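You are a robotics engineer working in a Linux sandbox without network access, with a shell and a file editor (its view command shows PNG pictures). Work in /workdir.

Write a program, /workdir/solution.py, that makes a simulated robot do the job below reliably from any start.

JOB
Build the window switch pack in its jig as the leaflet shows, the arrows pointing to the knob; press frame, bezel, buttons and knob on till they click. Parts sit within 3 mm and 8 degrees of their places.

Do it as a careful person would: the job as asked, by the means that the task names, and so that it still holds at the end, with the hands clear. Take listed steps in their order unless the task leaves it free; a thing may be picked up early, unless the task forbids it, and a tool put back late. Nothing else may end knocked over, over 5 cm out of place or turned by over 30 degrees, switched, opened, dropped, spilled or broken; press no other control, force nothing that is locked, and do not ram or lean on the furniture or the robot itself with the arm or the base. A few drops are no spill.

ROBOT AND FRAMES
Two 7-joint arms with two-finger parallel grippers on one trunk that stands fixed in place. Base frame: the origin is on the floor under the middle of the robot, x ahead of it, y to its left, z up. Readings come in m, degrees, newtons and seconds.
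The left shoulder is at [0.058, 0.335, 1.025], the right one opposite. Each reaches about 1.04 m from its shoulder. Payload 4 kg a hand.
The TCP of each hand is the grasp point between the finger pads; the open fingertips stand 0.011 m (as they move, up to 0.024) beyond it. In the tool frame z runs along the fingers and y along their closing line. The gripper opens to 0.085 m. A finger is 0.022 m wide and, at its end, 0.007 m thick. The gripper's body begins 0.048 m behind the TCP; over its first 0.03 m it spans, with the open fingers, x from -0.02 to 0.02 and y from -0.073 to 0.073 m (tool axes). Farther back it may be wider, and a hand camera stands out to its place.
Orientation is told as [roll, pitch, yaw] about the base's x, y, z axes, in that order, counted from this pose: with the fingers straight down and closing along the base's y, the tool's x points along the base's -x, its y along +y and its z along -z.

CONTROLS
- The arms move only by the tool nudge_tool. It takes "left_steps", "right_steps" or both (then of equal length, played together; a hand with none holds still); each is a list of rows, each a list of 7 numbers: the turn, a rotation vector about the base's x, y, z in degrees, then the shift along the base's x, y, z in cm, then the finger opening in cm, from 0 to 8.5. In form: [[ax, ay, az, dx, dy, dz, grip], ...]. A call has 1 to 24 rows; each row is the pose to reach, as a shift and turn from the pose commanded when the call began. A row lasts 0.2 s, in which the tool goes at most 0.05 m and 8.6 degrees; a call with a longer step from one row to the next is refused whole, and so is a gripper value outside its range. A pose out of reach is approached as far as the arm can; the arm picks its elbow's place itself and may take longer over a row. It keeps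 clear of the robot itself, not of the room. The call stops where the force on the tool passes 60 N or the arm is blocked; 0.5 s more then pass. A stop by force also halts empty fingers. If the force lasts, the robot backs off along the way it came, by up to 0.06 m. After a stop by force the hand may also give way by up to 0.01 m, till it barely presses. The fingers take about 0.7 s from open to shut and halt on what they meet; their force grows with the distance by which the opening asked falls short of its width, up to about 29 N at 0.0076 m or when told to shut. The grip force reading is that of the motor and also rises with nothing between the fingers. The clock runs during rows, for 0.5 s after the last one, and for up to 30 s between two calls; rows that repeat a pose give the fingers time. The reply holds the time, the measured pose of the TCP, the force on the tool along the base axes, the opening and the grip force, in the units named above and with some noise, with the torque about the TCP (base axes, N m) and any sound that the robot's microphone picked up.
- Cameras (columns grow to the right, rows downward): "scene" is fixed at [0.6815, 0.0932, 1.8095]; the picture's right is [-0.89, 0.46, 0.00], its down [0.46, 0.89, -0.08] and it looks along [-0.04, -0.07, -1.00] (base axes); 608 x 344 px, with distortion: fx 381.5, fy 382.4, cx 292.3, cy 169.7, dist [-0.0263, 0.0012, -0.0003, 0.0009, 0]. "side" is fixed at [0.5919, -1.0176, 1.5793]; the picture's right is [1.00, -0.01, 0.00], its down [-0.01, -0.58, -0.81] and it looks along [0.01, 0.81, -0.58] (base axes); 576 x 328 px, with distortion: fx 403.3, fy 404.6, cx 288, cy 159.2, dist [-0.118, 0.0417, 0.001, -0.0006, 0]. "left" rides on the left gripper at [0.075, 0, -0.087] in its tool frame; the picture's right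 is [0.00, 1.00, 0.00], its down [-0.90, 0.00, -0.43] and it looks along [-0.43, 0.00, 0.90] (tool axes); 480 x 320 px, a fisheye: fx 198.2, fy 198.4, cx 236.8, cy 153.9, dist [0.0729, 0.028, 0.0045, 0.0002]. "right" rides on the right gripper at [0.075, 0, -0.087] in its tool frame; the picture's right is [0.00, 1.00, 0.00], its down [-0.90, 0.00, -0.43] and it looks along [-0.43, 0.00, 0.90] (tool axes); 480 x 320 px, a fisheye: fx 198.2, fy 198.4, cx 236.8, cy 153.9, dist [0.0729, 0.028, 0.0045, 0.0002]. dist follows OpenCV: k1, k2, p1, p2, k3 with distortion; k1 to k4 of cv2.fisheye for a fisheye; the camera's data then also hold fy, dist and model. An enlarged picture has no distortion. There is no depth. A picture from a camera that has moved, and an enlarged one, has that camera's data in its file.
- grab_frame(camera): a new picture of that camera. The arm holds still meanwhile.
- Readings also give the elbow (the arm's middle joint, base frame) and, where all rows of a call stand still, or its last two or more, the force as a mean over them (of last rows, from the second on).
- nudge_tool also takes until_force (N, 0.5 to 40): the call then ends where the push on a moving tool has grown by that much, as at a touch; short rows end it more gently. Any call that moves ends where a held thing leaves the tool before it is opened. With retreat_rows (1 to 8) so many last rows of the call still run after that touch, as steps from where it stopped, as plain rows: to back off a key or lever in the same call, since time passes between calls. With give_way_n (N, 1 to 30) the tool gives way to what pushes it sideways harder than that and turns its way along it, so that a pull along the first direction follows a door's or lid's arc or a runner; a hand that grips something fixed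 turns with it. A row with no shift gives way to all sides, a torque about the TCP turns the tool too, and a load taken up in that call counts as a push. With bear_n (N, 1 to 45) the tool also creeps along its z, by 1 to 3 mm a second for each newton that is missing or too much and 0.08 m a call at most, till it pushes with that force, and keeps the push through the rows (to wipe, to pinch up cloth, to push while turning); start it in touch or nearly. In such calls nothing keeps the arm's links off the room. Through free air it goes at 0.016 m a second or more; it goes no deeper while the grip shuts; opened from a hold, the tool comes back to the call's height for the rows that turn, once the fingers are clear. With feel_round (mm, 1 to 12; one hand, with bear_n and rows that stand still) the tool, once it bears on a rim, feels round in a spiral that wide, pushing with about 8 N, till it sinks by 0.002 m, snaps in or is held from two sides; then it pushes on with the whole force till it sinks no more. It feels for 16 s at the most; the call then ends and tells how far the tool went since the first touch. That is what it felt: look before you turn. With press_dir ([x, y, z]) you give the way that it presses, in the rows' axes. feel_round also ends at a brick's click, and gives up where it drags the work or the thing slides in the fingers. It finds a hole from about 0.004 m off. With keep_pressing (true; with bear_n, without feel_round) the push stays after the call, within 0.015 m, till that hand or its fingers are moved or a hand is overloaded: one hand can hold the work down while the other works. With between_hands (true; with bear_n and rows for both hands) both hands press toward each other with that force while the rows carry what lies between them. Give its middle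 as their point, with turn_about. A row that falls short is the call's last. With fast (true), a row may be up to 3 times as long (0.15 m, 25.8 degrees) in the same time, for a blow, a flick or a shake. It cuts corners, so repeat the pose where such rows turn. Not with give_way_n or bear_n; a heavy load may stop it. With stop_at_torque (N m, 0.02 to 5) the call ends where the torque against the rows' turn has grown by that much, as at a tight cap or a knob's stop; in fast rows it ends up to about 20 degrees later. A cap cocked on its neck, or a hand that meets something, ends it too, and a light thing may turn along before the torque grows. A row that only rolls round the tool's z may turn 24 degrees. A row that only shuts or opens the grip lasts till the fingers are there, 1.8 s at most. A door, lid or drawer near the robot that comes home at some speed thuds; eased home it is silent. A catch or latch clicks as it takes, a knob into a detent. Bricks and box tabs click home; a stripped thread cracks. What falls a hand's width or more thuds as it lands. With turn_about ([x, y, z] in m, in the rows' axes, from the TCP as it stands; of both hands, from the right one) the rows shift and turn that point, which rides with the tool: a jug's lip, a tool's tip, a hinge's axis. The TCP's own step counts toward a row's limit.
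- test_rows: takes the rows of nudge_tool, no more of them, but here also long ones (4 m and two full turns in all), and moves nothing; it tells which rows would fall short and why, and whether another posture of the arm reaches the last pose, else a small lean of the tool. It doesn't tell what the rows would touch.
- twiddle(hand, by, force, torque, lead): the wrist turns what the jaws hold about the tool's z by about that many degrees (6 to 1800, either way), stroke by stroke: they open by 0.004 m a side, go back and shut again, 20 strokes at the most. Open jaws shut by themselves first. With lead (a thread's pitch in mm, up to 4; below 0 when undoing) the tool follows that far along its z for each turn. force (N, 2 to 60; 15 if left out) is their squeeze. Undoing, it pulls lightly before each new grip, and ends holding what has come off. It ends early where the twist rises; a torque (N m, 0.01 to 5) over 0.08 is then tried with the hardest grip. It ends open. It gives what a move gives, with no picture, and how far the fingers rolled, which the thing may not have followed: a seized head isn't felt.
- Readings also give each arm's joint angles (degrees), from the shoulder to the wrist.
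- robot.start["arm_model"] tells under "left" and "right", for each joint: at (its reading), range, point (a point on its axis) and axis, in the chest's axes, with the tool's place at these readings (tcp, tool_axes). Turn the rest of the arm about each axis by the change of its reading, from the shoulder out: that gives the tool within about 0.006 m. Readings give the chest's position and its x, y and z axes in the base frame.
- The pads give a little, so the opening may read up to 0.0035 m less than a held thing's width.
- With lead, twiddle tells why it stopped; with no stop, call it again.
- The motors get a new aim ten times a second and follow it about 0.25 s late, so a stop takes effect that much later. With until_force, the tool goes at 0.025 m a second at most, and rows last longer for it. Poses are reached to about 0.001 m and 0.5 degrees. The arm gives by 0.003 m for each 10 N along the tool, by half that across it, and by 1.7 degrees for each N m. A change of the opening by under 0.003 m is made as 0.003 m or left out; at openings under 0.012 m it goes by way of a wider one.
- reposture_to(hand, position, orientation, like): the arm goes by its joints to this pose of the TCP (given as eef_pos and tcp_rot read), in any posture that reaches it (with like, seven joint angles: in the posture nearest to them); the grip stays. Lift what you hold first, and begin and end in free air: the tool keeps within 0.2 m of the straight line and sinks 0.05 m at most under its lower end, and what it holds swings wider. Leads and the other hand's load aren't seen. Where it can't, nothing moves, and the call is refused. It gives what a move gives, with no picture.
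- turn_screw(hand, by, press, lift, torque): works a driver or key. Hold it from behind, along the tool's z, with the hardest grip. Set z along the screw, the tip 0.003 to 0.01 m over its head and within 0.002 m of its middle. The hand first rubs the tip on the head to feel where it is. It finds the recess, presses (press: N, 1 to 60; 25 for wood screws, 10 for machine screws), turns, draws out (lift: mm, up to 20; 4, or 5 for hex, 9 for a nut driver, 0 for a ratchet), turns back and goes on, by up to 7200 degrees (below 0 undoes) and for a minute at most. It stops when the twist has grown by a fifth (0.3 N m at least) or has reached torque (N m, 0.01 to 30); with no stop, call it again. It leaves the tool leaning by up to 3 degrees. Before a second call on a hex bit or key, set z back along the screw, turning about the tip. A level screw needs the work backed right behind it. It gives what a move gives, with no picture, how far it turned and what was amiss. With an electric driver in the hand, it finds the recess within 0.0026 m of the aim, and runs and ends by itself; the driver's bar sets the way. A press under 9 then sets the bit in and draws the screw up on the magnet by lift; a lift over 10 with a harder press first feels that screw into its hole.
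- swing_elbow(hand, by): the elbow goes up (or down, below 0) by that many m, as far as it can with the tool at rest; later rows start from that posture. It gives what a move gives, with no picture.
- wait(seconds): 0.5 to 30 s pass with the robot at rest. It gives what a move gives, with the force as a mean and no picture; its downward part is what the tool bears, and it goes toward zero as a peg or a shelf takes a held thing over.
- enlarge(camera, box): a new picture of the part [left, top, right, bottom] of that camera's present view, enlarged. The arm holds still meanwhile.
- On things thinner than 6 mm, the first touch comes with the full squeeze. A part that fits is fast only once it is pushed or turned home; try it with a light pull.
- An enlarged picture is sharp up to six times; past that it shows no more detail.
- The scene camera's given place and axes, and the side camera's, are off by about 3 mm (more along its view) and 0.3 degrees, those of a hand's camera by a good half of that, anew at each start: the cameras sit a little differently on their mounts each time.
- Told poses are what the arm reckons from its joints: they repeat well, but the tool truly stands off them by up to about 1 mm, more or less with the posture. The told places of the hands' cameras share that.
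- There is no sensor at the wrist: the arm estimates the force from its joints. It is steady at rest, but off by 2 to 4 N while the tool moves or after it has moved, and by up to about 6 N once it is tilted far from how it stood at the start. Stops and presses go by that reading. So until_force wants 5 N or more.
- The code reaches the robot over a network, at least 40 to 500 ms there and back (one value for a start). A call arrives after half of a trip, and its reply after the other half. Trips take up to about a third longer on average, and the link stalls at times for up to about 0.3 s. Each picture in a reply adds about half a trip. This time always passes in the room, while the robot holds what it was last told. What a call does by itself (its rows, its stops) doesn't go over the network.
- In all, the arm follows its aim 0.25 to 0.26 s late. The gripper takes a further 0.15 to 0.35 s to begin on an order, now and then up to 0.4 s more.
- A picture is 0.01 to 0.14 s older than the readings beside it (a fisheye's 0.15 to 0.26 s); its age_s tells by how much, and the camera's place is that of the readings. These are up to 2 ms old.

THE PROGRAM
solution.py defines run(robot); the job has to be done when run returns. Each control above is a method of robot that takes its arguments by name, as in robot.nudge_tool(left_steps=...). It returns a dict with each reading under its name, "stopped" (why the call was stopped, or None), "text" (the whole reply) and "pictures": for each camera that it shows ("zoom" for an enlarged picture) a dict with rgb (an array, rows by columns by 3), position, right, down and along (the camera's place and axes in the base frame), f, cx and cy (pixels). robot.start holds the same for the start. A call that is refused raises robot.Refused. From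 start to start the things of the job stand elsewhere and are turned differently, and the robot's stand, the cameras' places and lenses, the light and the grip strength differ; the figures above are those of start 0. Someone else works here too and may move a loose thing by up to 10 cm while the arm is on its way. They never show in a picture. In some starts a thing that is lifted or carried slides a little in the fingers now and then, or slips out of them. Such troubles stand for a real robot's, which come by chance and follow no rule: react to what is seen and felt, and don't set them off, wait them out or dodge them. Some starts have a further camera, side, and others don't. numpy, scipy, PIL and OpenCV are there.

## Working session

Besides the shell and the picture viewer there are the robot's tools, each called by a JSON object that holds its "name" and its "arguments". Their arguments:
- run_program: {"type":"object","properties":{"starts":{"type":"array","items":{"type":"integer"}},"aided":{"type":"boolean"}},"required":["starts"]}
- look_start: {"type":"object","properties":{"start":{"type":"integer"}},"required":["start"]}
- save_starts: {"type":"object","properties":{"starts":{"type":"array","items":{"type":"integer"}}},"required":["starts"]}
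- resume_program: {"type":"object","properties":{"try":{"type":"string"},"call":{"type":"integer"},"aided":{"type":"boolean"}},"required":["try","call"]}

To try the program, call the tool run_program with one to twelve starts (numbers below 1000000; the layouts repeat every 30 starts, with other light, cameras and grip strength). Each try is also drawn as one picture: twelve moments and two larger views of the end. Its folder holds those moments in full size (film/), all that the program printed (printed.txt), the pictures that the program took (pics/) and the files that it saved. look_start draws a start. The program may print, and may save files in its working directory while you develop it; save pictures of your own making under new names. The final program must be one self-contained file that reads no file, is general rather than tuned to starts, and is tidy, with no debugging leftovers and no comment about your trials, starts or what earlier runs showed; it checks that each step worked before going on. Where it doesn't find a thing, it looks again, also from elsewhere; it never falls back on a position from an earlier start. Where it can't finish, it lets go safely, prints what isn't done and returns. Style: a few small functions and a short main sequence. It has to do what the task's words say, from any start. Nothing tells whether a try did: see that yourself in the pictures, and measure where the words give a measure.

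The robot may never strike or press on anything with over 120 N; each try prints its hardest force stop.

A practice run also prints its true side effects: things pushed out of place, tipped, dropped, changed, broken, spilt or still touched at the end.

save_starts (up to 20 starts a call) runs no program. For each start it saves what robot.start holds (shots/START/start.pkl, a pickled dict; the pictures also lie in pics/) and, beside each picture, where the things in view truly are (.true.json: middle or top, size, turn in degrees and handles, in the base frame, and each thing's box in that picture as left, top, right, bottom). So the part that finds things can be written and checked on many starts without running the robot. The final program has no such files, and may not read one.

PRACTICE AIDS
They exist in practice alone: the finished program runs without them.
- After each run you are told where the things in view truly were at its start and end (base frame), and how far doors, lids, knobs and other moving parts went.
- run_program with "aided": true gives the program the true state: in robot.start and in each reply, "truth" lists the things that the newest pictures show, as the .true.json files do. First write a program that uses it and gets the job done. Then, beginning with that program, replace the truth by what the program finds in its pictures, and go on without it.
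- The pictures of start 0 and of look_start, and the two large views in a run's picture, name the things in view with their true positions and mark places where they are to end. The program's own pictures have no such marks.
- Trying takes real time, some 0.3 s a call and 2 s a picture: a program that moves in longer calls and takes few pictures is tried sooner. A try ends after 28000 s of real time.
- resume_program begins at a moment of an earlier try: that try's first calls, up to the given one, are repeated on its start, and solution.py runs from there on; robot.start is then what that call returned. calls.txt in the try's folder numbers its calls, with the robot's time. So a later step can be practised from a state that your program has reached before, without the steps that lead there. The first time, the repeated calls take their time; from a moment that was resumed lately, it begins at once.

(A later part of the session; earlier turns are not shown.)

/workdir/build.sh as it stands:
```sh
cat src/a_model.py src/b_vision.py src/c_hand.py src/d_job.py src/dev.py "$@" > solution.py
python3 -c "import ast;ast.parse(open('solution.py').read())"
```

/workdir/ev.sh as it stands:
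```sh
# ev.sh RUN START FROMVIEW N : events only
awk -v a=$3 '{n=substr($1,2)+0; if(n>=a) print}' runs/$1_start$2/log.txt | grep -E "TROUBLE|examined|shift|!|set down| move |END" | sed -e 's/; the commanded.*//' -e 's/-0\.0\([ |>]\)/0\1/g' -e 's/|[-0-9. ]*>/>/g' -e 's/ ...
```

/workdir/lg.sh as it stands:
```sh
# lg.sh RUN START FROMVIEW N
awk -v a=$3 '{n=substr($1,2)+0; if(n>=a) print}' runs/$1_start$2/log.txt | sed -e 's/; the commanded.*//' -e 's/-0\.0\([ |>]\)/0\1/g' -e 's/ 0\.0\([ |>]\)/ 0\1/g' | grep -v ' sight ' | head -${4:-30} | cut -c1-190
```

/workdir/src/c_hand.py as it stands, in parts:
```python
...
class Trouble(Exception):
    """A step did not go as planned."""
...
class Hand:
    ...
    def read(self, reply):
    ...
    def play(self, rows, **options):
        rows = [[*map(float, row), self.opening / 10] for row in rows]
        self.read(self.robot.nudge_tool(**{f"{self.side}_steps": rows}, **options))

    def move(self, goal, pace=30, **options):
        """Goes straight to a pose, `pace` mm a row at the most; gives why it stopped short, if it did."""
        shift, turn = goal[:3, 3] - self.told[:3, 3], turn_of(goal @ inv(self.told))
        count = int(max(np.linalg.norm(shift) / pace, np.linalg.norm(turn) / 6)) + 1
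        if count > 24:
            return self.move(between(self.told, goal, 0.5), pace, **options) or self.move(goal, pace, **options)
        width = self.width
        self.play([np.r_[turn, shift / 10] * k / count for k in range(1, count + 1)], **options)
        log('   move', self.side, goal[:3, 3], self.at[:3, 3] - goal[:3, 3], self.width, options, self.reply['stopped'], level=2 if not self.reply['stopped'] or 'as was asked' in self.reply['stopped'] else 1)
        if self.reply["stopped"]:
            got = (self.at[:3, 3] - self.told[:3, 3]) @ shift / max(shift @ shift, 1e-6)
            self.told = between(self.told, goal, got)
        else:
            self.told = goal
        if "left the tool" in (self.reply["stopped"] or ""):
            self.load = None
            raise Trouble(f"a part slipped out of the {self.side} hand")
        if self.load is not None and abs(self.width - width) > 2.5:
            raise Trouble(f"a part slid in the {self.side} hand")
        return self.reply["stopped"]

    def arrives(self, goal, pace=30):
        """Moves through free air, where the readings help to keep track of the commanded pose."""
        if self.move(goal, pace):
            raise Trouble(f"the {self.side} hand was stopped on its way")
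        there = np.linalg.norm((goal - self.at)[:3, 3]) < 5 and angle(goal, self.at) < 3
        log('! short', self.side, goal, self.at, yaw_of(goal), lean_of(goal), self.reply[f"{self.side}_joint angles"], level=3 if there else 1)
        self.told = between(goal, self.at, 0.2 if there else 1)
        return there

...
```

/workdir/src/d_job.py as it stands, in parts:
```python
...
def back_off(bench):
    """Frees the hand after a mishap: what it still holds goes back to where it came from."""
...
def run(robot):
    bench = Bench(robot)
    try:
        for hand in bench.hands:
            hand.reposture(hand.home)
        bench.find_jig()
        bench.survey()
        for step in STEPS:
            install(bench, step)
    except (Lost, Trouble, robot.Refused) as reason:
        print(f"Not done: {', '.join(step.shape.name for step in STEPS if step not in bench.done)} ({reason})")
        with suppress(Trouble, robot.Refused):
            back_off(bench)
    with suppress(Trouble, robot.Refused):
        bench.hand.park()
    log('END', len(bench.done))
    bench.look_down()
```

{"name": "run_program", "arguments": {"starts": [22,23,24,25,26,27,29,201,202,203,204,205]}}

```text
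start 22: the program ran to its end; ended at 748 s after 471 calls; force stops 0; side effects: none; picture: runs/025_start22/film.png
truly, at the start (base frame, m): black base shell middle [0.832, 0.204, 0.734], turned -81.0 degrees; green circuit board middle [0.741, 0.269, 0.74], turned -85.0 degrees; grey keypad middle [0.661, 0.263, 0.737], turned -85.0 degrees; yellow pusher middle [0.552, 0.305, 0.736], turned -81.0 degrees; yellow pusher middle [0.557, 0.275, 0.736], turned -81.0 degrees; yellow pusher middle [0.562, 0.245, 0.736], turned -81.0 degrees; yellow pusher middle [0.566, 0.216, 0.736], turned -81.0 degrees; yellow pusher middle [0.571, 0.186, 0.736], turned -81.0 degrees; yellow pusher middle [0.575, 0.156, 0.736], turned -81.0 degrees; white guide frame middle [0.688, -0.182, 0.741], turned -107.0 degrees; silver bezel middle [0.829, -0.139, 0.726], turned -78.0 degrees; red lock button middle [0.545, -0.122, 0.73], turned -72.0 degrees; green unlock button middle [0.592, -0.197, 0.73], turned -108.0 degrees; black window button middle [0.619, 0.094, 0.73], turned -56.0 degrees; black window button middle [0.568, 0.052, 0.73], turned -117.0 degrees; black window button middle [0.605, -0.041, 0.73], turned -104.0 degrees
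truly, at the end (base frame, m): black base shell middle [0.715, 0.038, 0.744], turned -90.0 degrees; green circuit board middle [0.715, 0.043, 0.752], turned -90.0 degrees; grey keypad middle [0.671, 0.264, 0.737], turned -82.0 degrees; yellow pusher middle [0.552, 0.305, 0.736], turned -81.0 degrees; yellow pusher middle [0.557, 0.275, 0.736], turned -81.0 degrees; yellow pusher middle [0.562, 0.245, 0.736], turned -81.0 degrees; yellow pusher middle [0.566, 0.216, 0.736], turned -81.0 degrees; yellow pusher middle [0.571, 0.186, 0.736], turned -81.0 degrees; yellow pusher middle [0.575, 0.156, 0.736], turned -81.0 degrees; white guide frame middle [0.688, -0.182, 0.741], turned -107.0 degrees; silver bezel middle [0.829, -0.139, 0.726], turned -78.0 degrees; red lock button middle [0.545, -0.122, 0.73], turned -72.0 degrees; green unlock button middle [0.592, -0.197, 0.73], turned -108.0 degrees; black window button middle [0.619, 0.094, 0.73], turned -56.0 degrees; black window button middle [0.568, 0.052, 0.73], turned -117.0 degrees; black window button middle [0.605, -0.041, 0.73], turned -104.0 degrees
Not done: keypad, guide frame, pusher, pusher, pusher, pusher, pusher, pusher, bezel, green button, red button, window button, window button, window button, window button, knob (a part slid in the left hand)

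start 23: the program ran to its end; ended at 683 s after 436 calls; force stops 0; side effects: none; picture: runs/025_start23/film.png
truly, at the start (base frame, m): black base shell middle [0.832, 0.24, 0.734], turned -93.0 degrees; green circuit board middle [0.752, 0.25, 0.74], turned -85.0 degrees; grey keypad middle [0.672, 0.244, 0.737], turned -85.0 degrees; yellow pusher middle [0.572, 0.328, 0.736], turned -96.0 degrees; yellow pusher middle [0.569, 0.298, 0.736], turned -96.0 degrees; yellow pusher middle [0.565, 0.269, 0.736], turned -96.0 degrees; yellow pusher middle [0.562, 0.239, 0.736], turned -96.0 degrees; yellow pusher middle [0.559, 0.209, 0.736], turned -96.0 degrees; yellow pusher middle [0.555, 0.179, 0.736], turned -96.0 degrees; white guide frame middle [0.714, -0.219, 0.741], turned -93.0 degrees; silver bezel middle [0.823, -0.126, 0.726], turned -92.0 degrees; red lock button middle [0.734, -0.085, 0.73], turned -59.0 degrees; green unlock button middle [0.65, -0.13, 0.73], turned -74.0 degrees; black window button middle [0.657, -0.002, 0.73], turned -97.0 degrees; black window button middle [0.625, 0.132, 0.73], turned -108.0 degrees; black window button middle [0.689, -0.085, 0.73], turned -73.0 degrees
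truly, at the end (base frame, m): black base shell middle [0.715, 0.038, 0.744], turned -90.0 degrees; green circuit board middle [0.715, 0.043, 0.752], turned -90.0 degrees; grey keypad middle [0.675, 0.245, 0.737], turned -84.0 degrees; yellow pusher middle [0.572, 0.328, 0.736], turned -96.0 degrees; yellow pusher middle [0.569, 0.298, 0.736], turned -96.0 degrees; yellow pusher middle [0.565, 0.269, 0.736], turned -96.0 degrees; yellow pusher middle [0.562, 0.239, 0.736], turned -96.0 degrees; yellow pusher middle [0.559, 0.209, 0.736], turned -96.0 degrees; yellow pusher middle [0.555, 0.179, 0.736], turned -96.0 degrees; white guide frame middle [0.714, -0.219, 0.741], turned -93.0 degrees; silver bezel middle [0.823, -0.126, 0.726], turned -92.0 degrees; red lock button middle [0.734, -0.085, 0.73], turned -59.0 degrees; green unlock button middle [0.65, -0.13, 0.73], turned -74.0 degrees; black window button middle [0.657, -0.002, 0.73], turned -97.0 degrees; black window button middle [0.625, 0.132, 0.73], turned -108.0 degrees; black window button middle [0.689, -0.085, 0.73], turned -73.0 degrees
Not done: keypad, guide frame, pusher, pusher, pusher, pusher, pusher, pusher, bezel, green button, red button, window button, window button, window button, window button, knob (a part slid in the left hand)

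start 24: the program ran to its end; ended at 809 s after 525 calls; force stops 0; side effects: none; picture: runs/025_start24/film.png
truly, at the start (base frame, m): black base shell middle [0.838, 0.194, 0.734], turned -93.0 degrees; green circuit board middle [0.736, 0.234, 0.74], turned -98.0 degrees; grey keypad middle [0.657, 0.247, 0.737], turned -98.0 degrees; yellow pusher middle [0.587, 0.348, 0.736], turned -90.0 degrees; yellow pusher middle [0.587, 0.318, 0.736], turned -90.0 degrees; yellow pusher middle [0.587, 0.288, 0.736], turned -90.0 degrees; yellow pusher middle [0.587, 0.258, 0.736], turned -90.0 degrees; yellow pusher middle [0.587, 0.228, 0.736], turned -90.0 degrees; yellow pusher middle [0.587, 0.198, 0.736], turned -90.0 degrees; white guide frame middle [0.69, -0.182, 0.741], turned -82.0 degrees; silver bezel middle [0.852, -0.185, 0.726], turned -90.0 degrees; red lock button middle [0.581, -0.137, 0.73], turned -51.0 degrees; green unlock button middle [0.594, -0.236, 0.73], turned -107.0 degrees; black window button middle [0.636, 0.104, 0.73], turned -103.0 degrees; black window button middle [0.584, 0.046, 0.73], turned -69.0 degrees; black window button middle [0.628, -0.002, 0.73], turned -75.0 degrees
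truly, at the end (base frame, m): black base shell middle [0.715, 0.038, 0.747], turned -89.0 degrees; green circuit board middle [0.716, 0.044, 0.755], turned -89.0 degrees; grey keypad middle [0.715, 0.065, 0.754], turned -89.0 degrees; yellow pusher middle [0.587, 0.288, 0.736], turned -90.0 degrees; yellow pusher middle [0.587, 0.258, 0.736], turned -90.0 degrees; yellow pusher middle [0.587, 0.228, 0.736], turned -90.0 degrees; yellow pusher middle [0.587, 0.198, 0.736], turned -90.0 degrees; white guide frame middle [0.69, -0.182, 0.741], turned -82.0 degrees; silver bezel middle [0.852, -0.185, 0.726], turned -90.0 degrees; red lock button middle [0.581, -0.137, 0.73], turned -51.0 degrees; green unlock button middle [0.594, -0.236, 0.73], turned -107.0 degrees; black window button middle [0.636, 0.104, 0.73], turned -103.0 degrees; black window button middle [0.584, 0.046, 0.73], turned -69.0 degrees; black window button middle [0.628, -0.002, 0.73], turned -75.0 degrees; black window button middle [0.543, -0.069, 0.73], turned -57.0 degrees; round mirror knob middle [0.548, -0.282, 0.728], turned -93.0 degrees
Not done: keypad, guide frame, pusher, pusher, pusher, pusher, pusher, pusher, bezel, green button, red button, window button, window button, window button, window button, knob (the keypad doesn't sit in its place)

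start 25: the program ran to its end; ended at 718 s after 463 calls; force stops 0; side effects: none; picture: runs/025_start25/film.png
truly, at the start (base frame, m): black base shell middle [0.826, 0.286, 0.734], turned -107.0 degrees; green circuit board middle [0.737, 0.267, 0.74], turned -90.0 degrees; grey keypad middle [0.657, 0.268, 0.737], turned -90.0 degrees; yellow pusher middle [0.59, 0.34, 0.736], turned -103.0 degrees; yellow pusher middle [0.583, 0.31, 0.736], turned -103.0 degrees; yellow pusher middle [0.576, 0.281, 0.736], turned -103.0 degrees; yellow pusher middle [0.569, 0.252, 0.736], turned -103.0 degrees; yellow pusher middle [0.562, 0.223, 0.736], turned -103.0 degrees; yellow pusher middle [0.556, 0.194, 0.736], turned -103.0 degrees; white guide frame middle [0.693, -0.167, 0.741], turned -84.0 degrees; silver bezel middle [0.842, -0.194, 0.726], turned -83.0 degrees; red lock button middle [0.603, -0.144, 0.73], turned -94.0 degrees; green unlock button middle [0.553, -0.159, 0.73], turned -57.0 degrees; black window button middle [0.568, -0.017, 0.73], turned -100.0 degrees; black window button middle [0.563, 0.065, 0.73], turned -103.0 degrees; black window button middle [0.658, -0.041, 0.73], turned -102.0 degrees
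truly, at the end (base frame, m): black base shell middle [0.715, 0.038, 0.744], turned -90.0 degrees; green circuit board middle [0.714, 0.044, 0.752], turned -90.0 degrees; grey keypad middle [0.659, 0.275, 0.737], turned -90.0 degrees; yellow pusher middle [0.583, 0.31, 0.736], turned -103.0 degrees; yellow pusher middle [0.576, 0.281, 0.736], turned -103.0 degrees; yellow pusher middle [0.569, 0.252, 0.736], turned -103.0 degrees; yellow pusher middle [0.562, 0.223, 0.736], turned -103.0 degrees; yellow pusher middle [0.556, 0.194, 0.736], turned -103.0 degrees; white guide frame middle [0.693, -0.167, 0.741], turned -84.0 degrees; silver bezel middle [0.842, -0.194, 0.726], turned -83.0 degrees; red lock button middle [0.603, -0.144, 0.73], turned -94.0 degrees; green unlock button middle [0.553, -0.159, 0.73], turned -57.0 degrees; black window button middle [0.568, -0.017, 0.73], turned -100.0 degrees; black window button middle [0.563, 0.065, 0.73], turned -103.0 degrees; black window button middle [0.658, -0.041, 0.73], turned -102.0 degrees; black window button middle [0.542, -0.087, 0.73], turned -116.0 degrees
Not done: keypad, guide frame, pusher, pusher, pusher, pusher, pusher, pusher, bezel, green button, red button, window button, window button, window button, window button, knob (a part slid in the left hand)

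start 26: the program ran to its end; ended at 715 s after 475 calls; force stops 0; side effects: none; picture: runs/025_start26/film.png
truly, at the start (base frame, m): black base shell middle [0.833, 0.168, 0.734], turned -90.0 degrees; green circuit board middle [0.745, 0.234, 0.74], turned -105.0 degrees; grey keypad middle [0.668, 0.256, 0.737], turned -105.0 degrees; yellow pusher middle [0.589, 0.318, 0.736], turned -100.0 degrees; yellow pusher middle [0.584, 0.288, 0.736], turned -100.0 degrees; yellow pusher middle [0.568, 0.2, 0.736], turned -100.0 degrees; yellow pusher middle [0.562, 0.17, 0.736], turned -100.0 degrees; white guide frame middle [0.698, -0.214, 0.741], turned -95.0 degrees; silver bezel middle [0.83, -0.144, 0.726], turned -85.0 degrees; red lock button middle [0.549, -0.058, 0.73], turned -87.0 degrees; green unlock button middle [0.559, -0.12, 0.73], turned -69.0 degrees; black window button middle [0.631, 0.1, 0.73], turned -124.0 degrees; black window button middle [0.572, 0.026, 0.73], turned -53.0 degrees; black window button middle [0.589, -0.017, 0.73], turned -118.0 degrees; black window button middle [0.642, 0.014, 0.73], turned -85.0 degrees; round mirror knob middle [0.593, -0.26, 0.728], turned -110.0 degrees
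truly, at the end (base frame, m): black base shell middle [0.715, 0.038, 0.744], turned -90.0 degrees; green circuit board middle [0.714, 0.044, 0.752], turned -90.0 degrees; grey keypad middle [0.67, 0.257, 0.737], turned -106.0 degrees; yellow pusher middle [0.584, 0.288, 0.736], turned -100.0 degrees; yellow pusher middle [0.579, 0.259, 0.736], turned -100.0 degrees; yellow pusher middle [0.573, 0.229, 0.736], turned -100.0 degrees; yellow pusher middle [0.568, 0.2, 0.736], turned -100.0 degrees; yellow pusher middle [0.562, 0.17, 0.736], turned -100.0 degrees; white guide frame middle [0.698, -0.214, 0.741], turned -95.0 degrees; silver bezel middle [0.83, -0.144, 0.726], turned -85.0 degrees; red lock button middle [0.549, -0.058, 0.73], turned -87.0 degrees; green unlock button middle [0.559, -0.12, 0.73], turned -69.0 degrees; black window button middle [0.631, 0.1, 0.73], turned -124.0 degrees; black window button middle [0.572, 0.026, 0.73], turned -53.0 degrees; black window button middle [0.589, -0.017, 0.73], turned -118.0 degrees; black window button middle [0.642, 0.014, 0.73], turned -85.0 degrees
Not done: keypad, guide frame, pusher, pusher, pusher, pusher, pusher, pusher, bezel, green button, red button, window button, window button, window button, window button, knob (a part slid in the left hand)

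start 27: the program ran to its end; ended at 750 s after 467 calls; force stops 0; side effects: none; picture: runs/025_start27/film.png
truly, at the start (base frame, m): black base shell middle [0.807, 0.235, 0.734], turned -90.0 degrees; green circuit board middle [0.722, 0.256, 0.74], turned -89.0 degrees; grey keypad middle [0.642, 0.255, 0.737], turned -89.0 degrees; yellow pusher middle [0.539, 0.343, 0.736], turned -75.0 degrees; yellow pusher middle [0.547, 0.314, 0.736], turned -75.0 degrees; yellow pusher middle [0.555, 0.285, 0.736], turned -75.0 degrees; yellow pusher middle [0.562, 0.256, 0.736], turned -75.0 degrees; yellow pusher middle [0.57, 0.227, 0.736], turned -75.0 degrees; yellow pusher middle [0.578, 0.198, 0.736], turned -75.0 degrees; white guide frame middle [0.704, -0.218, 0.741], turned -87.0 degrees; silver bezel middle [0.869, -0.18, 0.726], turned -93.0 degrees; red lock button middle [0.539, -0.029, 0.73], turned -64.0 degrees; green unlock button middle [0.676, -0.093, 0.73], turned -64.0 degrees; black window button middle [0.557, 0.044, 0.73], turned -102.0 degrees; black window button middle [0.619, 0.107, 0.73], turned -113.0 degrees; black window button middle [0.615, 0.014, 0.73], turned -92.0 degrees
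truly, at the end (base frame, m): black base shell middle [0.713, 0.038, 0.747], turned -90.0 degrees; green circuit board middle [0.714, 0.044, 0.755], turned -90.0 degrees; grey keypad middle [0.644, 0.259, 0.737], turned -88.0 degrees; yellow pusher middle [0.547, 0.314, 0.736], turned -75.0 degrees; yellow pusher middle [0.555, 0.285, 0.736], turned -75.0 degrees; yellow pusher middle [0.562, 0.256, 0.736], turned -75.0 degrees; yellow pusher middle [0.57, 0.227, 0.736], turned -75.0 degrees; yellow pusher middle [0.578, 0.198, 0.736], turned -75.0 degrees; white guide frame middle [0.704, -0.218, 0.741], turned -87.0 degrees; silver bezel middle [0.869, -0.18, 0.726], turned -93.0 degrees; red lock button middle [0.539, -0.029, 0.73], turned -64.0 degrees; green unlock button middle [0.676, -0.093, 0.73], turned -64.0 degrees; black window button middle [0.557, 0.044, 0.73], turned -102.0 degrees; black window button middle [0.619, 0.107, 0.73], turned -113.0 degrees; black window button middle [0.615, 0.014, 0.73], turned -92.0 degrees; black window button middle [0.599, -0.076, 0.73], turned -76.0 degrees
Not done: keypad, guide frame, pusher, pusher, pusher, pusher, pusher, pusher, bezel, green button, red button, window button, window button, window button, window button, knob (a part slid in the left hand)

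start 29: the program ran to its end; ended at 1570 s after 1065 calls; force stops 0; side effects: none; picture: runs/025_start29/film.png
truly, at the start (base frame, m): black base shell middle [0.822, 0.287, 0.734], turned -84.0 degrees; green circuit board middle [0.739, 0.272, 0.74], turned -97.0 degrees; grey keypad middle [0.659, 0.282, 0.737], turned -97.0 degrees; yellow pusher middle [0.599, 0.309, 0.736], turned -95.0 degrees; yellow pusher middle [0.596, 0.279, 0.736], turned -95.0 degrees; yellow pusher middle [0.593, 0.249, 0.736], turned -95.0 degrees; yellow pusher middle [0.59, 0.219, 0.736], turned -95.0 degrees; yellow pusher middle [0.587, 0.19, 0.736], turned -95.0 degrees; yellow pusher middle [0.585, 0.16, 0.736], turned -95.0 degrees; white guide frame middle [0.693, -0.223, 0.741], turned -94.0 degrees; silver bezel middle [0.807, -0.154, 0.726], turned -77.0 degrees; red lock button middle [0.614, -0.149, 0.73], turned -100.0 degrees; green unlock button middle [0.614, -0.258, 0.73], turned -129.0 degrees; black window button middle [0.608, 0.081, 0.73], turned -113.0 degrees; black window button middle [0.559, 0.007, 0.73], turned -118.0 degrees; black window button middle [0.65, -0.009, 0.73], turned -93.0 degrees
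truly, at the end (base frame, m): black base shell middle [0.715, 0.042, 0.747], turned -90.0 degrees; green circuit board middle [0.715, 0.048, 0.756], turned -90.0 degrees; grey keypad middle [0.715, 0.069, 0.755], turned -90.0 degrees; yellow pusher middle [0.704, 0.031, 0.77], turned -105.0 degrees; yellow pusher middle [0.727, 0.069, 0.771], turned -98.0 degrees; yellow pusher middle [0.727, 0.03, 0.77], turned -98.0 degrees; yellow pusher middle [0.704, 0.068, 0.771], turned -99.0 degrees; yellow pusher middle [0.727, 0.106, 0.773], turned -107.0 degrees; yellow pusher middle [0.704, 0.106, 0.773], turned -98.0 degrees; white guide frame middle [0.715, 0.049, 0.764], turned -90.0 degrees; silver bezel middle [0.715, 0.049, 0.769], turned -90.0 degrees; red lock button middle [0.704, 0.106, 0.779], turned -90.0 degrees; green unlock button middle [0.727, 0.106, 0.779], turned -90.0 degrees; black window button middle [0.727, 0.03, 0.776], turned -90.0 degrees; black window button middle [0.559, 0.007, 0.73], turned -118.0 degrees; black window button middle [0.704, 0.068, 0.778], turned -90.0 degrees
Not done: window button, window button, knob (the pack doesn't look as it should)

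start 201: the program ran to its end; ended at 684 s after 458 calls; force stops 0; side effects: none; picture: runs/025_start201/film.png
truly, at the start (base frame, m): black base shell middle [0.844, 0.253, 0.734], turned -87.0 degrees; green circuit board middle [0.748, 0.288, 0.74], turned -93.0 degrees; grey keypad middle [0.669, 0.293, 0.737], turned -93.0 degrees; yellow pusher middle [0.566, 0.337, 0.736], turned -76.0 degrees; yellow pusher middle [0.573, 0.308, 0.736], turned -76.0 degrees; yellow pusher middle [0.58, 0.278, 0.736], turned -76.0 degrees; yellow pusher middle [0.587, 0.249, 0.736], turned -76.0 degrees; yellow pusher middle [0.595, 0.22, 0.736], turned -76.0 degrees; yellow pusher middle [0.602, 0.191, 0.736], turned -76.0 degrees; white guide frame middle [0.684, -0.199, 0.741], turned -102.0 degrees; silver bezel middle [0.801, -0.15, 0.726], turned -100.0 degrees; red lock button middle [0.558, -0.048, 0.73], turned -82.0 degrees; green unlock button middle [0.549, -0.094, 0.73], turned -64.0 degrees; black window button middle [0.557, 0.078, 0.73], turned -75.0 degrees; black window button middle [0.6, 0.1, 0.73], turned -115.0 degrees; black window button middle [0.664, -0.002, 0.73], turned -113.0 degrees
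truly, at the end (base frame, m): black base shell middle [0.715, 0.038, 0.744], turned -90.0 degrees; green circuit board middle [0.714, 0.043, 0.752], turned -90.0 degrees; grey keypad middle [0.672, 0.291, 0.737], turned -91.0 degrees; yellow pusher middle [0.58, 0.278, 0.736], turned -76.0 degrees; yellow pusher middle [0.587, 0.249, 0.736], turned -76.0 degrees; yellow pusher middle [0.595, 0.22, 0.736], turned -76.0 degrees; yellow pusher middle [0.602, 0.191, 0.736], turned -76.0 degrees; white guide frame middle [0.684, -0.199, 0.741], turned -102.0 degrees; silver bezel middle [0.801, -0.15, 0.726], turned -100.0 degrees; red lock button middle [0.558, -0.048, 0.73], turned -82.0 degrees; green unlock button middle [0.549, -0.094, 0.73], turned -64.0 degrees; black window button middle [0.557, 0.078, 0.73], turned -75.0 degrees; black window button middle [0.6, 0.1, 0.73], turned -115.0 degrees; black window button middle [0.664, -0.002, 0.73], turned -113.0 degrees; black window button middle [0.654, -0.061, 0.73], turned -111.0 degrees; round mirror knob middle [0.567, -0.27, 0.728], turned -70.0 degrees
Not done: keypad, guide frame, pusher, pusher, pusher, pusher, pusher, pusher, bezel, green button, red button, window button, window button, window button, window button, knob (a part slid in the left hand)

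start 202: the program ran to its end; ended at 692 s after 461 calls; force stops 0; side effects: none; picture: runs/025_start202/film.png
truly, at the start (base frame, m): black base shell middle [0.832, 0.204, 0.734], turned -81.0 degrees; green circuit board middle [0.741, 0.269, 0.74], turned -85.0 degrees; grey keypad middle [0.661, 0.263, 0.737], turned -85.0 degrees; yellow pusher middle [0.552, 0.305, 0.736], turned -81.0 degrees; yellow pusher middle [0.557, 0.275, 0.736], turned -81.0 degrees; yellow pusher middle [0.562, 0.245, 0.736], turned -81.0 degrees; yellow pusher middle [0.566, 0.216, 0.736], turned -81.0 degrees; yellow pusher middle [0.571, 0.186, 0.736], turned -81.0 degrees; yellow pusher middle [0.575, 0.156, 0.736], turned -81.0 degrees; white guide frame middle [0.688, -0.182, 0.741], turned -107.0 degrees; silver bezel middle [0.829, -0.139, 0.726], turned -78.0 degrees; red lock button middle [0.545, -0.122, 0.73], turned -72.0 degrees; green unlock button middle [0.592, -0.197, 0.73], turned -108.0 degrees; black window button middle [0.619, 0.094, 0.73], turned -56.0 degrees; black window button middle [0.568, 0.052, 0.73], turned -117.0 degrees; black window button middle [0.605, -0.041, 0.73], turned -104.0 degrees
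truly, at the end (base frame, m): black base shell middle [0.715, 0.038, 0.744], turned -90.0 degrees; green circuit board middle [0.714, 0.044, 0.752], turned -90.0 degrees; grey keypad middle [0.663, 0.268, 0.737], turned -86.0 degrees; yellow pusher middle [0.552, 0.305, 0.736], turned -81.0 degrees; yellow pusher middle [0.557, 0.275, 0.736], turned -81.0 degrees; yellow pusher middle [0.562, 0.245, 0.736], turned -81.0 degrees; yellow pusher middle [0.566, 0.216, 0.736], turned -81.0 degrees; yellow pusher middle [0.571, 0.186, 0.736], turned -81.0 degrees; yellow pusher middle [0.575, 0.156, 0.736], turned -81.0 degrees; white guide frame middle [0.688, -0.182, 0.741], turned -107.0 degrees; silver bezel middle [0.829, -0.139, 0.726], turned -78.0 degrees; red lock button middle [0.545, -0.122, 0.73], turned -72.0 degrees; green unlock button middle [0.592, -0.197, 0.73], turned -108.0 degrees; black window button middle [0.619, 0.094, 0.73], turned -56.0 degrees; black window button middle [0.568, 0.052, 0.73], turned -117.0 degrees; black window button middle [0.605, -0.041, 0.73], turned -104.0 degrees
Not done: keypad, guide frame, pusher, pusher, pusher, pusher, pusher, pusher, bezel, green button, red button, window button, window button, window button, window button, knob (a part slid in the left hand)

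start 203: the program ran to its end; ended at 783 s after 503 calls; force stops 0; side effects: pack keypad is still touched; picture: runs/025_start203/film.png
truly, at the start (base frame, m): black base shell middle [0.832, 0.24, 0.734], turned -93.0 degrees; green circuit board middle [0.752, 0.25, 0.74], turned -85.0 degrees; grey keypad middle [0.672, 0.244, 0.737], turned -85.0 degrees; yellow pusher middle [0.572, 0.328, 0.736], turned -96.0 degrees; yellow pusher middle [0.569, 0.298, 0.736], turned -96.0 degrees; yellow pusher middle [0.565, 0.269, 0.736], turned -96.0 degrees; yellow pusher middle [0.562, 0.239, 0.736], turned -96.0 degrees; yellow pusher middle [0.559, 0.209, 0.736], turned -96.0 degrees; yellow pusher middle [0.555, 0.179, 0.736], turned -96.0 degrees; white guide frame middle [0.714, -0.219, 0.741], turned -93.0 degrees; silver bezel middle [0.823, -0.126, 0.726], turned -92.0 degrees; red lock button middle [0.734, -0.085, 0.73], turned -59.0 degrees; green unlock button middle [0.65, -0.13, 0.73], turned -74.0 degrees; black window button middle [0.657, -0.002, 0.73], turned -97.0 degrees; black window button middle [0.625, 0.132, 0.73], turned -108.0 degrees; black window button middle [0.689, -0.085, 0.73], turned -73.0 degrees
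truly, at the end (base frame, m): black base shell middle [0.715, 0.042, 0.747], turned -90.0 degrees; green circuit board middle [0.716, 0.048, 0.756], turned -90.0 degrees; grey keypad middle [0.456, 0.449, 0.96], turned 0.0 degrees; yellow pusher middle [0.565, 0.269, 0.736], turned -96.0 degrees; yellow pusher middle [0.562, 0.239, 0.736], turned -96.0 degrees; yellow pusher middle [0.559, 0.209, 0.736], turned -96.0 degrees; yellow pusher middle [0.555, 0.179, 0.736], turned -96.0 degrees; white guide frame middle [0.714, -0.219, 0.741], turned -93.0 degrees; silver bezel middle [0.823, -0.126, 0.726], turned -92.0 degrees; red lock button middle [0.734, -0.085, 0.73], turned -59.0 degrees; green unlock button middle [0.65, -0.13, 0.73], turned -74.0 degrees; black window button middle [0.657, -0.002, 0.73], turned -97.0 degrees; black window button middle [0.625, 0.132, 0.73], turned -108.0 degrees; black window button middle [0.689, -0.085, 0.73], turned -73.0 degrees; black window button middle [0.547, -0.057, 0.73], turned -122.0 degrees; round mirror knob middle [0.542, -0.196, 0.728], turned -80.0 degrees
Not done: keypad, guide frame, pusher, pusher, pusher, pusher, pusher, pusher, bezel, green button, red button, window button, window button, window button, window button, knob (a part slid in the left hand)

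start 204: the program ran to its end; ended at 738 s after 483 calls; force stops 0; side effects: none; picture: runs/025_start204/film.png
truly, at the start (base frame, m): black base shell middle [0.838, 0.194, 0.734], turned -93.0 degrees; green circuit board middle [0.736, 0.234, 0.74], turned -98.0 degrees; grey keypad middle [0.657, 0.247, 0.737], turned -98.0 degrees; yellow pusher middle [0.587, 0.348, 0.736], turned -90.0 degrees; yellow pusher middle [0.587, 0.318, 0.736], turned -90.0 degrees; yellow pusher middle [0.587, 0.288, 0.736], turned -90.0 degrees; yellow pusher middle [0.587, 0.258, 0.736], turned -90.0 degrees; yellow pusher middle [0.587, 0.228, 0.736], turned -90.0 degrees; yellow pusher middle [0.587, 0.198, 0.736], turned -90.0 degrees; white guide frame middle [0.69, -0.182, 0.741], turned -82.0 degrees; silver bezel middle [0.852, -0.185, 0.726], turned -90.0 degrees; red lock button middle [0.581, -0.137, 0.73], turned -51.0 degrees; green unlock button middle [0.594, -0.236, 0.73], turned -107.0 degrees; black window button middle [0.636, 0.104, 0.73], turned -103.0 degrees; black window button middle [0.584, 0.046, 0.73], turned -69.0 degrees; black window button middle [0.628, -0.002, 0.73], turned -75.0 degrees
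truly, at the end (base frame, m): black base shell middle [0.715, 0.038, 0.744], turned -90.0 degrees; green circuit board middle [0.714, 0.044, 0.752], turned -90.0 degrees; grey keypad middle [0.661, 0.248, 0.737], turned -96.0 degrees; yellow pusher middle [0.587, 0.348, 0.736], turned -90.0 degrees; yellow pusher middle [0.587, 0.318, 0.736], turned -90.0 degrees; yellow pusher middle [0.587, 0.288, 0.736], turned -90.0 degrees; yellow pusher middle [0.587, 0.258, 0.736], turned -90.0 degrees; yellow pusher middle [0.587, 0.228, 0.736], turned -90.0 degrees; yellow pusher middle [0.587, 0.198, 0.736], turned -90.0 degrees; white guide frame middle [0.69, -0.182, 0.741], turned -82.0 degrees; silver bezel middle [0.852, -0.185, 0.726], turned -90.0 degrees; red lock button middle [0.581, -0.137, 0.73], turned -51.0 degrees; green unlock button middle [0.594, -0.236, 0.73], turned -107.0 degrees; black window button middle [0.636, 0.104, 0.73], turned -103.0 degrees; black window button middle [0.584, 0.046, 0.73], turned -69.0 degrees; black window button middle [0.628, -0.002, 0.73], turned -75.0 degrees
Not done: keypad, guide frame, pusher, pusher, pusher, pusher, pusher, pusher, bezel, green button, red button, window button, window button, window button, window button, knob (a part slid in the left hand)

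start 205: the program ran to its end; ended at 811 s after 460 calls; force stops 0; side effects: none; picture: runs/025_start205/film.png
truly, at the start (base frame, m): black base shell middle [0.826, 0.286, 0.734], turned -107.0 degrees; green circuit board middle [0.737, 0.267, 0.74], turned -90.0 degrees; grey keypad middle [0.657, 0.268, 0.737], turned -90.0 degrees; yellow pusher middle [0.59, 0.34, 0.736], turned -103.0 degrees; yellow pusher middle [0.583, 0.31, 0.736], turned -103.0 degrees; yellow pusher middle [0.576, 0.281, 0.736], turned -103.0 degrees; yellow pusher middle [0.569, 0.252, 0.736], turned -103.0 degrees; yellow pusher middle [0.562, 0.223, 0.736], turned -103.0 degrees; yellow pusher middle [0.556, 0.194, 0.736], turned -103.0 degrees; white guide frame middle [0.693, -0.167, 0.741], turned -84.0 degrees; silver bezel middle [0.842, -0.194, 0.726], turned -83.0 degrees; red lock button middle [0.603, -0.144, 0.73], turned -94.0 degrees; green unlock button middle [0.553, -0.159, 0.73], turned -57.0 degrees; black window button middle [0.568, -0.017, 0.73], turned -100.0 degrees; black window button middle [0.563, 0.065, 0.73], turned -103.0 degrees; black window button middle [0.658, -0.041, 0.73], turned -102.0 degrees
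truly, at the end (base frame, m): black base shell middle [0.715, 0.038, 0.744], turned -90.0 degrees; green circuit board middle [0.714, 0.043, 0.752], turned -90.0 degrees; grey keypad middle [0.659, 0.273, 0.737], turned -90.0 degrees; yellow pusher middle [0.59, 0.34, 0.736], turned -103.0 degrees; yellow pusher middle [0.583, 0.31, 0.736], turned -103.0 degrees; yellow pusher middle [0.576, 0.281, 0.736], turned -103.0 degrees; yellow pusher middle [0.569, 0.252, 0.736], turned -103.0 degrees; yellow pusher middle [0.562, 0.223, 0.736], turned -103.0 degrees; yellow pusher middle [0.556, 0.194, 0.736], turned -103.0 degrees; white guide frame middle [0.693, -0.167, 0.741], turned -84.0 degrees; silver bezel middle [0.842, -0.194, 0.726], turned -83.0 degrees; red lock button middle [0.603, -0.144, 0.73], turned -94.0 degrees; green unlock button middle [0.553, -0.159, 0.73], turned -57.0 degrees; black window button middle [0.568, -0.017, 0.73], turned -100.0 degrees; black window button middle [0.563, 0.065, 0.73], turned -103.0 degrees; black window button middle [0.658, -0.041, 0.73], turned -102.0 degrees
Not done: keypad, guide frame, pusher, pusher, pusher, pusher, pusher, pusher, bezel, green button, red button, window button, window button, window button, window button, knob (a part slid in the left hand)
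```

```bash
cd /workdir; for s in 24 27 29 203 22; do echo "## $s"; awk '/== 0 shell/{f=1} /== 1 circ/{f=0} f' runs/025_start$s/log.txt | sed -e 's/; the commanded.*//' -e 's/-0\.0\([ |>]\)/0\1/g' | cut -c1-150 | head -14; done; grep -E "grip |move|slid" runs/025_start22/log2.txt | awk '/grip 40/{f=1} f' | head -5 | cut -c1-150
```

```text
## 24
#12 == 0 shell
#13 sight left <-0.6 0.3 0.7|0 0 -0.1> 0.93
#14 locate shell left [[<-2.2 -0.3 0.0|0 0 0> 0.86]]
#14 down <835.3 202.5 751.6|174.9 -5.2 38.8> 25.00 [-0.54 0.08 0.68] 660.32 [-0.60 -2.40 -1.60]
#14 grip 9.60 10.10 44.20
#15 locate shell left [[<-1.0 -0.9 0.1|-0.6 -0.2 -0.3> 0.88]]
#15 put <0.3 0.2 0|-0.2 0 -0.1> [-0.70 -1.40 -0.50] True
#16 sight left <-0.2 0.4 0.7|0 0 0> 0.93
#17 locate shell left [[<0.4 0.6 -0.5|0.7 0 0> 0.85] [<40.1 0.9 4.0|4.1 -4.9 -0.4> 0.61]]
## 27
#12 == 0 shell
#13 sight left <0.0 0.5 1.0|0 0 0.1> 0.93
#14 locate shell left [[<0.2 0.5 0.0|0 0 0.2> 0.89]]
#14 down <802.6 243.0 752.2|175.7 -0.1 39.0> 25.00 [-0.16 -0.07 0.16] 622.51 [-1.90 0.90 2.10]
#14 grip 9.60 10.10 33.00
#15 locate shell left [[<0.2 -0.1 1.4|-0.4 0.4 0.2> 0.78]]
#15 put <0.0 0.4 0.1|-0.1 0.0 0.1> [-0.80 0.50 2.70] True
#16 sight left <0.0 0.5 0.5|0 0 0.2> 0.93
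#17 locate shell left [[<-0.1 0.3 0|0.3 0.1 -0.1> 0.93] [<38.7 0.3 -0.1|0.7 -0.4 -0.1> 0.63]]
## 29
#12 == 0 shell
#13 sight left <-0.5 0.1 -0.4|0.0 0 0.3> 0.91
#14 locate shell left [[<-0.5 0.2 0|0 0 0.2> 0.93]]
#14 down <817.1 294.1 752.4|-174.2 -9.3 -38.6> 25.00 [-0.24 0.10 -0.03] 632.65 [0.30 0.30 1.00]
#14 grip 9.60 10.10 31.00
#15 locate shell left [[<-0.3 -0.9 0.2|0.0 0.5 0.4> 0.85] [<-30.0 1.8 1.7|1.6 5.9 -0.3> 0.53]]
#15 put <-0.3 0.2 0.4|0.0 0.2 0.0> [-2.00 -1.90 0.80] True
#16 sight left <-0.8 -0.1 -0.3|0 0.0 0.3> 0.91
#17 locate shell left [[<-0.2 0.4 0.2|0.1 0.1 0> 0.93]]
## 203
#12 == 0 shell
#13 sight left <-0.1 -0.5 0.4|0 0 -0.1> 0.92
#14 locate shell left [[<0.2 0.3 0.0|0 0 -0.1> 0.87]]
#14 down <829.1 248.1 752.3|175.0 -4.8 38.8> 25.00 [0.34 0.56 8.09] 645.05 [-0.70 0.80 0.70]
#14 TROUBLE the fingers don't get down beside the shell
#14 == 0 shell
#15 sight left <-0.2 -0.2 0.6|0 0.0 -0.1> 0.91
#16 locate shell left []
#20 examined shell 3 <863.9 316.5 719.6|0.0 0.0 -95.6> <864.1 315.8 720.3|-0.2 0.1 -95.5> [0.00 -0.00 1.00] 0.93
#21 sight left <-0.5 -0.3 0.6|0.0 0 -0.1> 0.91
#22 locate shell left [[<0.1 -0.3 0.0|0 0 0.0> 0.85]]
#22 down <859.6 317.2 752.3|174.4 -8.4 38.7> 25.00 [0.49 -0.35 0.30] 671.09 [0.90 1.00 0.40]
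#22 grip 9.60 10.00 30.60
#23 locate shell left [[<0.7 -0.2 0.7|0.1 0.2 -0.1> 0.91] [<39.7 -1.1 -2.8|-2.3 -3.7 -0.1> 0.65]]
## 22
#12 == 0 shell
#13 sight left <0.6 0.2 -0.2|0 0 0.0> 0.93
#14 locate shell left [[<1.3 1.2 0.0|0 0.0 0.0> 0.87]]
#14 down <825.5 211.5 752.0|-173.2 -14.4 -38.4> 25.00 [0.48 0.16 -0.16] 654.33 [-0.30 -0.10 -1.40]
#14 grip 9.60 9.90 37.60
#15 locate shell left [[<-0.2 -0.1 0.6|-0.4 0.2 0.5> 0.83] [<39.1 0.1 -2.2|-0.3 -4.9 0.7> 0.54]]
#15 put <-0.1 0.3 0.6|0.0 0.1 0.1> [0.00 0.00 0.50] True
#16 sight left <0.2 0.4 0.0|0 0.0 0.1> 0.92
#17 locate shell left [[<0.3 0.4 -0.4|0.4 0.0 0> 0.91] [<38.8 1.0 -0.4|3.0 0.2 0.0> 0.60]]
#24 grip 40 32.80 3.00
#24    move left [659.80 266.98 779.39] [-0.30 0.62 0.41] 32.80 {} None
#24    move left [659.74 267.11 845.00] [-0.24 0.39 0.10] 32.80 {} None
#24    move left [714.66 69.70 845.00] [-0.36 -0.60 -1.10] 32.80 {} None
#24    move left [714.66 69.70 791.07] [0.04 0.30 -0.67] 32.80 {} None
```

```bash
cd /workdir && grep -E "grip |move|slid|put|locate|set down" runs/025_start22/log2.txt | awk '/grip 40/{f=1} f' | head -14 | sed -e 's/; the commanded.*//' -e 's/stopped in row.*hand)://' | cut -c1-150; echo; grep -E "grip |move|TROUBLE|put|locate|set down|sight" runs/025_start29/log2.txt | awk '/grip 40/{f=1} f' | grep -vE "845.00\]" | sed -e 's/; the commanded.*//' -e 's/stopped in row.*hand)://' -e 's/the force on the tool changed by as much as was asked/F/' | cut -c1-130 | head -24
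```

```text
#24 grip 40 32.80 3.00
#24    move left [659.80 266.98 779.39] [-0.30 0.62 0.41] 32.80 {} None
#24    move left [659.74 267.11 845.00] [-0.24 0.39 0.10] 32.80 {} None
#24    move left [714.66 69.70 845.00] [-0.36 -0.60 -1.10] 32.80 {} None
#24    move left [714.66 69.70 791.07] [0.04 0.30 -0.67] 32.80 {} None
#25 locate keypad left [[<0.4 0.1 1.4|0.0 -0.5 0.1> 0.98] [<38.4 0.2 1.4|0.2 -0.1 0.2> 0.77]]
#25    move left [714.62 69.95 781.14] [0.38 -0.35 -0.14] 32.80 {} None
#25    move left [714.62 69.95 756.14] [0.48 -0.15 16.06] 40.00 {'until_force': 7}  the force on the tool changed by as much as was asked
#25 TROUBLE a part slid in the left hand
#25    move left [714.67 69.90 845.00] [0.63 0.30 -0.50] 40.00 {} None
#25    move left [659.93 267.94 845.00] [-0.43 -0.34 -0.50] 40.00 {} None
#25    move left [659.93 267.94 778.77] [0.27 -0.24 -0.47] 40.00 {} None
#25    move left [659.93 267.94 749.77] [0.67 0.16 4.83] 40.00 {'until_force': 6}  the force on the tool changed by as much as was asked
#25 set down <659.9 267.9 753.8|119.9 -108.4 25.9> 24.46 [0.67 0.16 0.83] [0.40 1.00 2.00] 40.00

#24 grip 40 34.00 2.70
#24    move left [659.60 285.57 779.85] [-0.10 0.23 0.45] 34.00 {} None
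#24    move left [715.42 68.31 790.62] [-0.22 -0.01 -0.52] 34.00 {} None
#25 locate keypad left [[<0.2 0.1 0.7|-0.3 -0.1 0.1> 0.97] [<-38.0 -0.0 0.2|-1.0 -0.0 0.1> 0.80]]
#25    move left [715.10 68.54 781.31] [0.60 -0.54 0.19] 34.00 {} None
#25    move left [715.10 68.54 756.31] [0.30 -0.24 15.89] 39.90 {'until_force': 7}  F
#25 TROUBLE a part slid in the left hand
#25    move left [659.51 286.07 779.60] [0.19 -0.27 -0.70] 39.90 {} None
#25    move left [659.51 286.07 750.60] [0.29 -0.17 3.60] 39.90 {'until_force': 6}  F
#25 set down <659.5 286.1 754.6|106.5 -119.6 23.7> 24.68 [0.29 -0.17 -0.40] [0.90 -0.60 0.60] 39.90
#25    move left [659.51 286.06 784.20] [-0.11 0.04 0.30] 50.00 {} None
#25    move left [677.50 64.85 838.68] [0.10 -0.15 -0.08] 50.00 {} None
#26 sight left <-0.2 0.2 -0.3|-0.0 0.0 0.2> 0.78
#27 locate keypad left []
#27    move left [714.82 71.32 838.69] [0.48 -0.02 -0.09] 50.00 {} None
#28 sight left <-0.0 -0.1 -0.1|0.0 0.0 0.2> 0.79
#28    move left [659.94 288.60 824.72] [-0.14 -0.00 -0.52] 50.00 {} None
#29 locate keypad left [[<0.0 0.5 0.0|-0.0 0.0 0.2> 1.00] [<-38.0 0.4 0.0|-0.0 -0.0 0.2> 0.83]]
#29    move left [660.45 288.52 778.75] [0.25 -0.32 -0.55] 50.00 {} None
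#29    move left [660.45 288.52 754.75] [-0.05 -0.02 -0.55] 50.00 {'until_force': 8} None
#29 grip 40 34.00 2.00
#29    move left [660.45 288.52 779.75] [0.15 0.68 0.45] 34.00 {} None
#29    move left [714.61 71.87 790.65] [0.09 0.73 -0.75] 34.00 {} None
#30 locate keypad left [[<0.1 0.2 -0.1|-0.1 -0.5 -0.0> 0.97] [<-37.9 0.1 -0.7|-0.1 -0.8 0.1> 0.76]]
```

```bash
cd /workdir && python3 - <<'E'
def sub(f,a,b):
    s=open(f).read(); assert s.count(a)==1,(f,a,s.count(a)); open(f,'w').write(s.replace(a,b))
H='src/c_hand.py'; J='src/d_job.py'
sub(H,"""        width = self.width
        self.play([np.r_[turn""","""        self.play([np.r_[turn""")
sub(H,"""        if self.load is not None and abs(self.width - width) > 2.5:
            raise Trouble(f"a part slid in the {self.side} hand")
""","")
sub(H,"""        if self.move(goal, pace):
            raise Trouble(f"the {self.side} hand was stopped on its way")
""","""        width = self.width
        if self.move(goal, pace):
            raise Trouble(f"the {self.side} hand was stopped on its way")
        if self.load is not None and self.width < min(width, 25) - 2.5:
            raise Trouble(f"a part slid in the {self.side} hand")
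""")
E
grep -n "min(width, 25)" src/c_hand.py
```

```text
126:        if self.load is not None and self.width < min(width, 25) - 2.5:
```

```bash
cd /workdir && python3 - <<'E'
def sub(f,a,b):
    s=open(f).read(); assert s.count(a)==1,(f,a,s.count(a)); open(f,'w').write(s.replace(a,b))
H='src/c_hand.py'; J='src/d_job.py'
sub(H,"min(width, 25) - 2.5","width - 2.5")
sub(J,"""        with suppress(Trouble, robot.Refused):
            back_off(bench)
""","""        for _ in range(2):
            with suppress(Trouble, robot.Refused):
                back_off(bench)
""")
E
sh build.sh; grep -h " put " runs/0{17,23,24}_*/log.txt | wc -l; for d in runs/0{17,21,23,24}_*; do awk -v d=$d '/ == /{s=$4" "$5; n=0} / put /{n++; if(n==2) print d, s}' $d/log.txt; done
```

```text
384
runs/017_start1 pusher 
runs/017_start1 pusher 
runs/017_start1 bezel 
runs/017_start1 window button
runs/017_start1 window button
runs/017_start10 pusher 
runs/017_start10 green button
runs/017_start4 bezel 
runs/017_start6 pusher 
runs/017_start6 bezel 
runs/017_start7 bezel 
runs/017_start7 green button
runs/017_start8 bezel 
runs/017_start9 guide frame
runs/021_start102 pusher 
runs/021_start104 pusher 
runs/021_start104 pusher 
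runs/021_start104 pusher 
runs/021_start116 bezel 
runs/023_start13 shell 
runs/023_start13 pusher 
runs/023_start13 green button
runs/023_start15 window button
runs/023_start16 bezel 
runs/023_start18 pusher 
runs/023_start18 window button
runs/023_start19 pusher 
runs/023_start19 pusher 
runs/023_start19 window button
runs/023_start19 window button
runs/023_start20 shell 
runs/023_start20 keypad 
runs/023_start20 window button
runs/023_start21 window button
runs/024_start143 red button
runs/024_start144 red button
runs/024_start145 pusher 
runs/024_start145 pusher 
```

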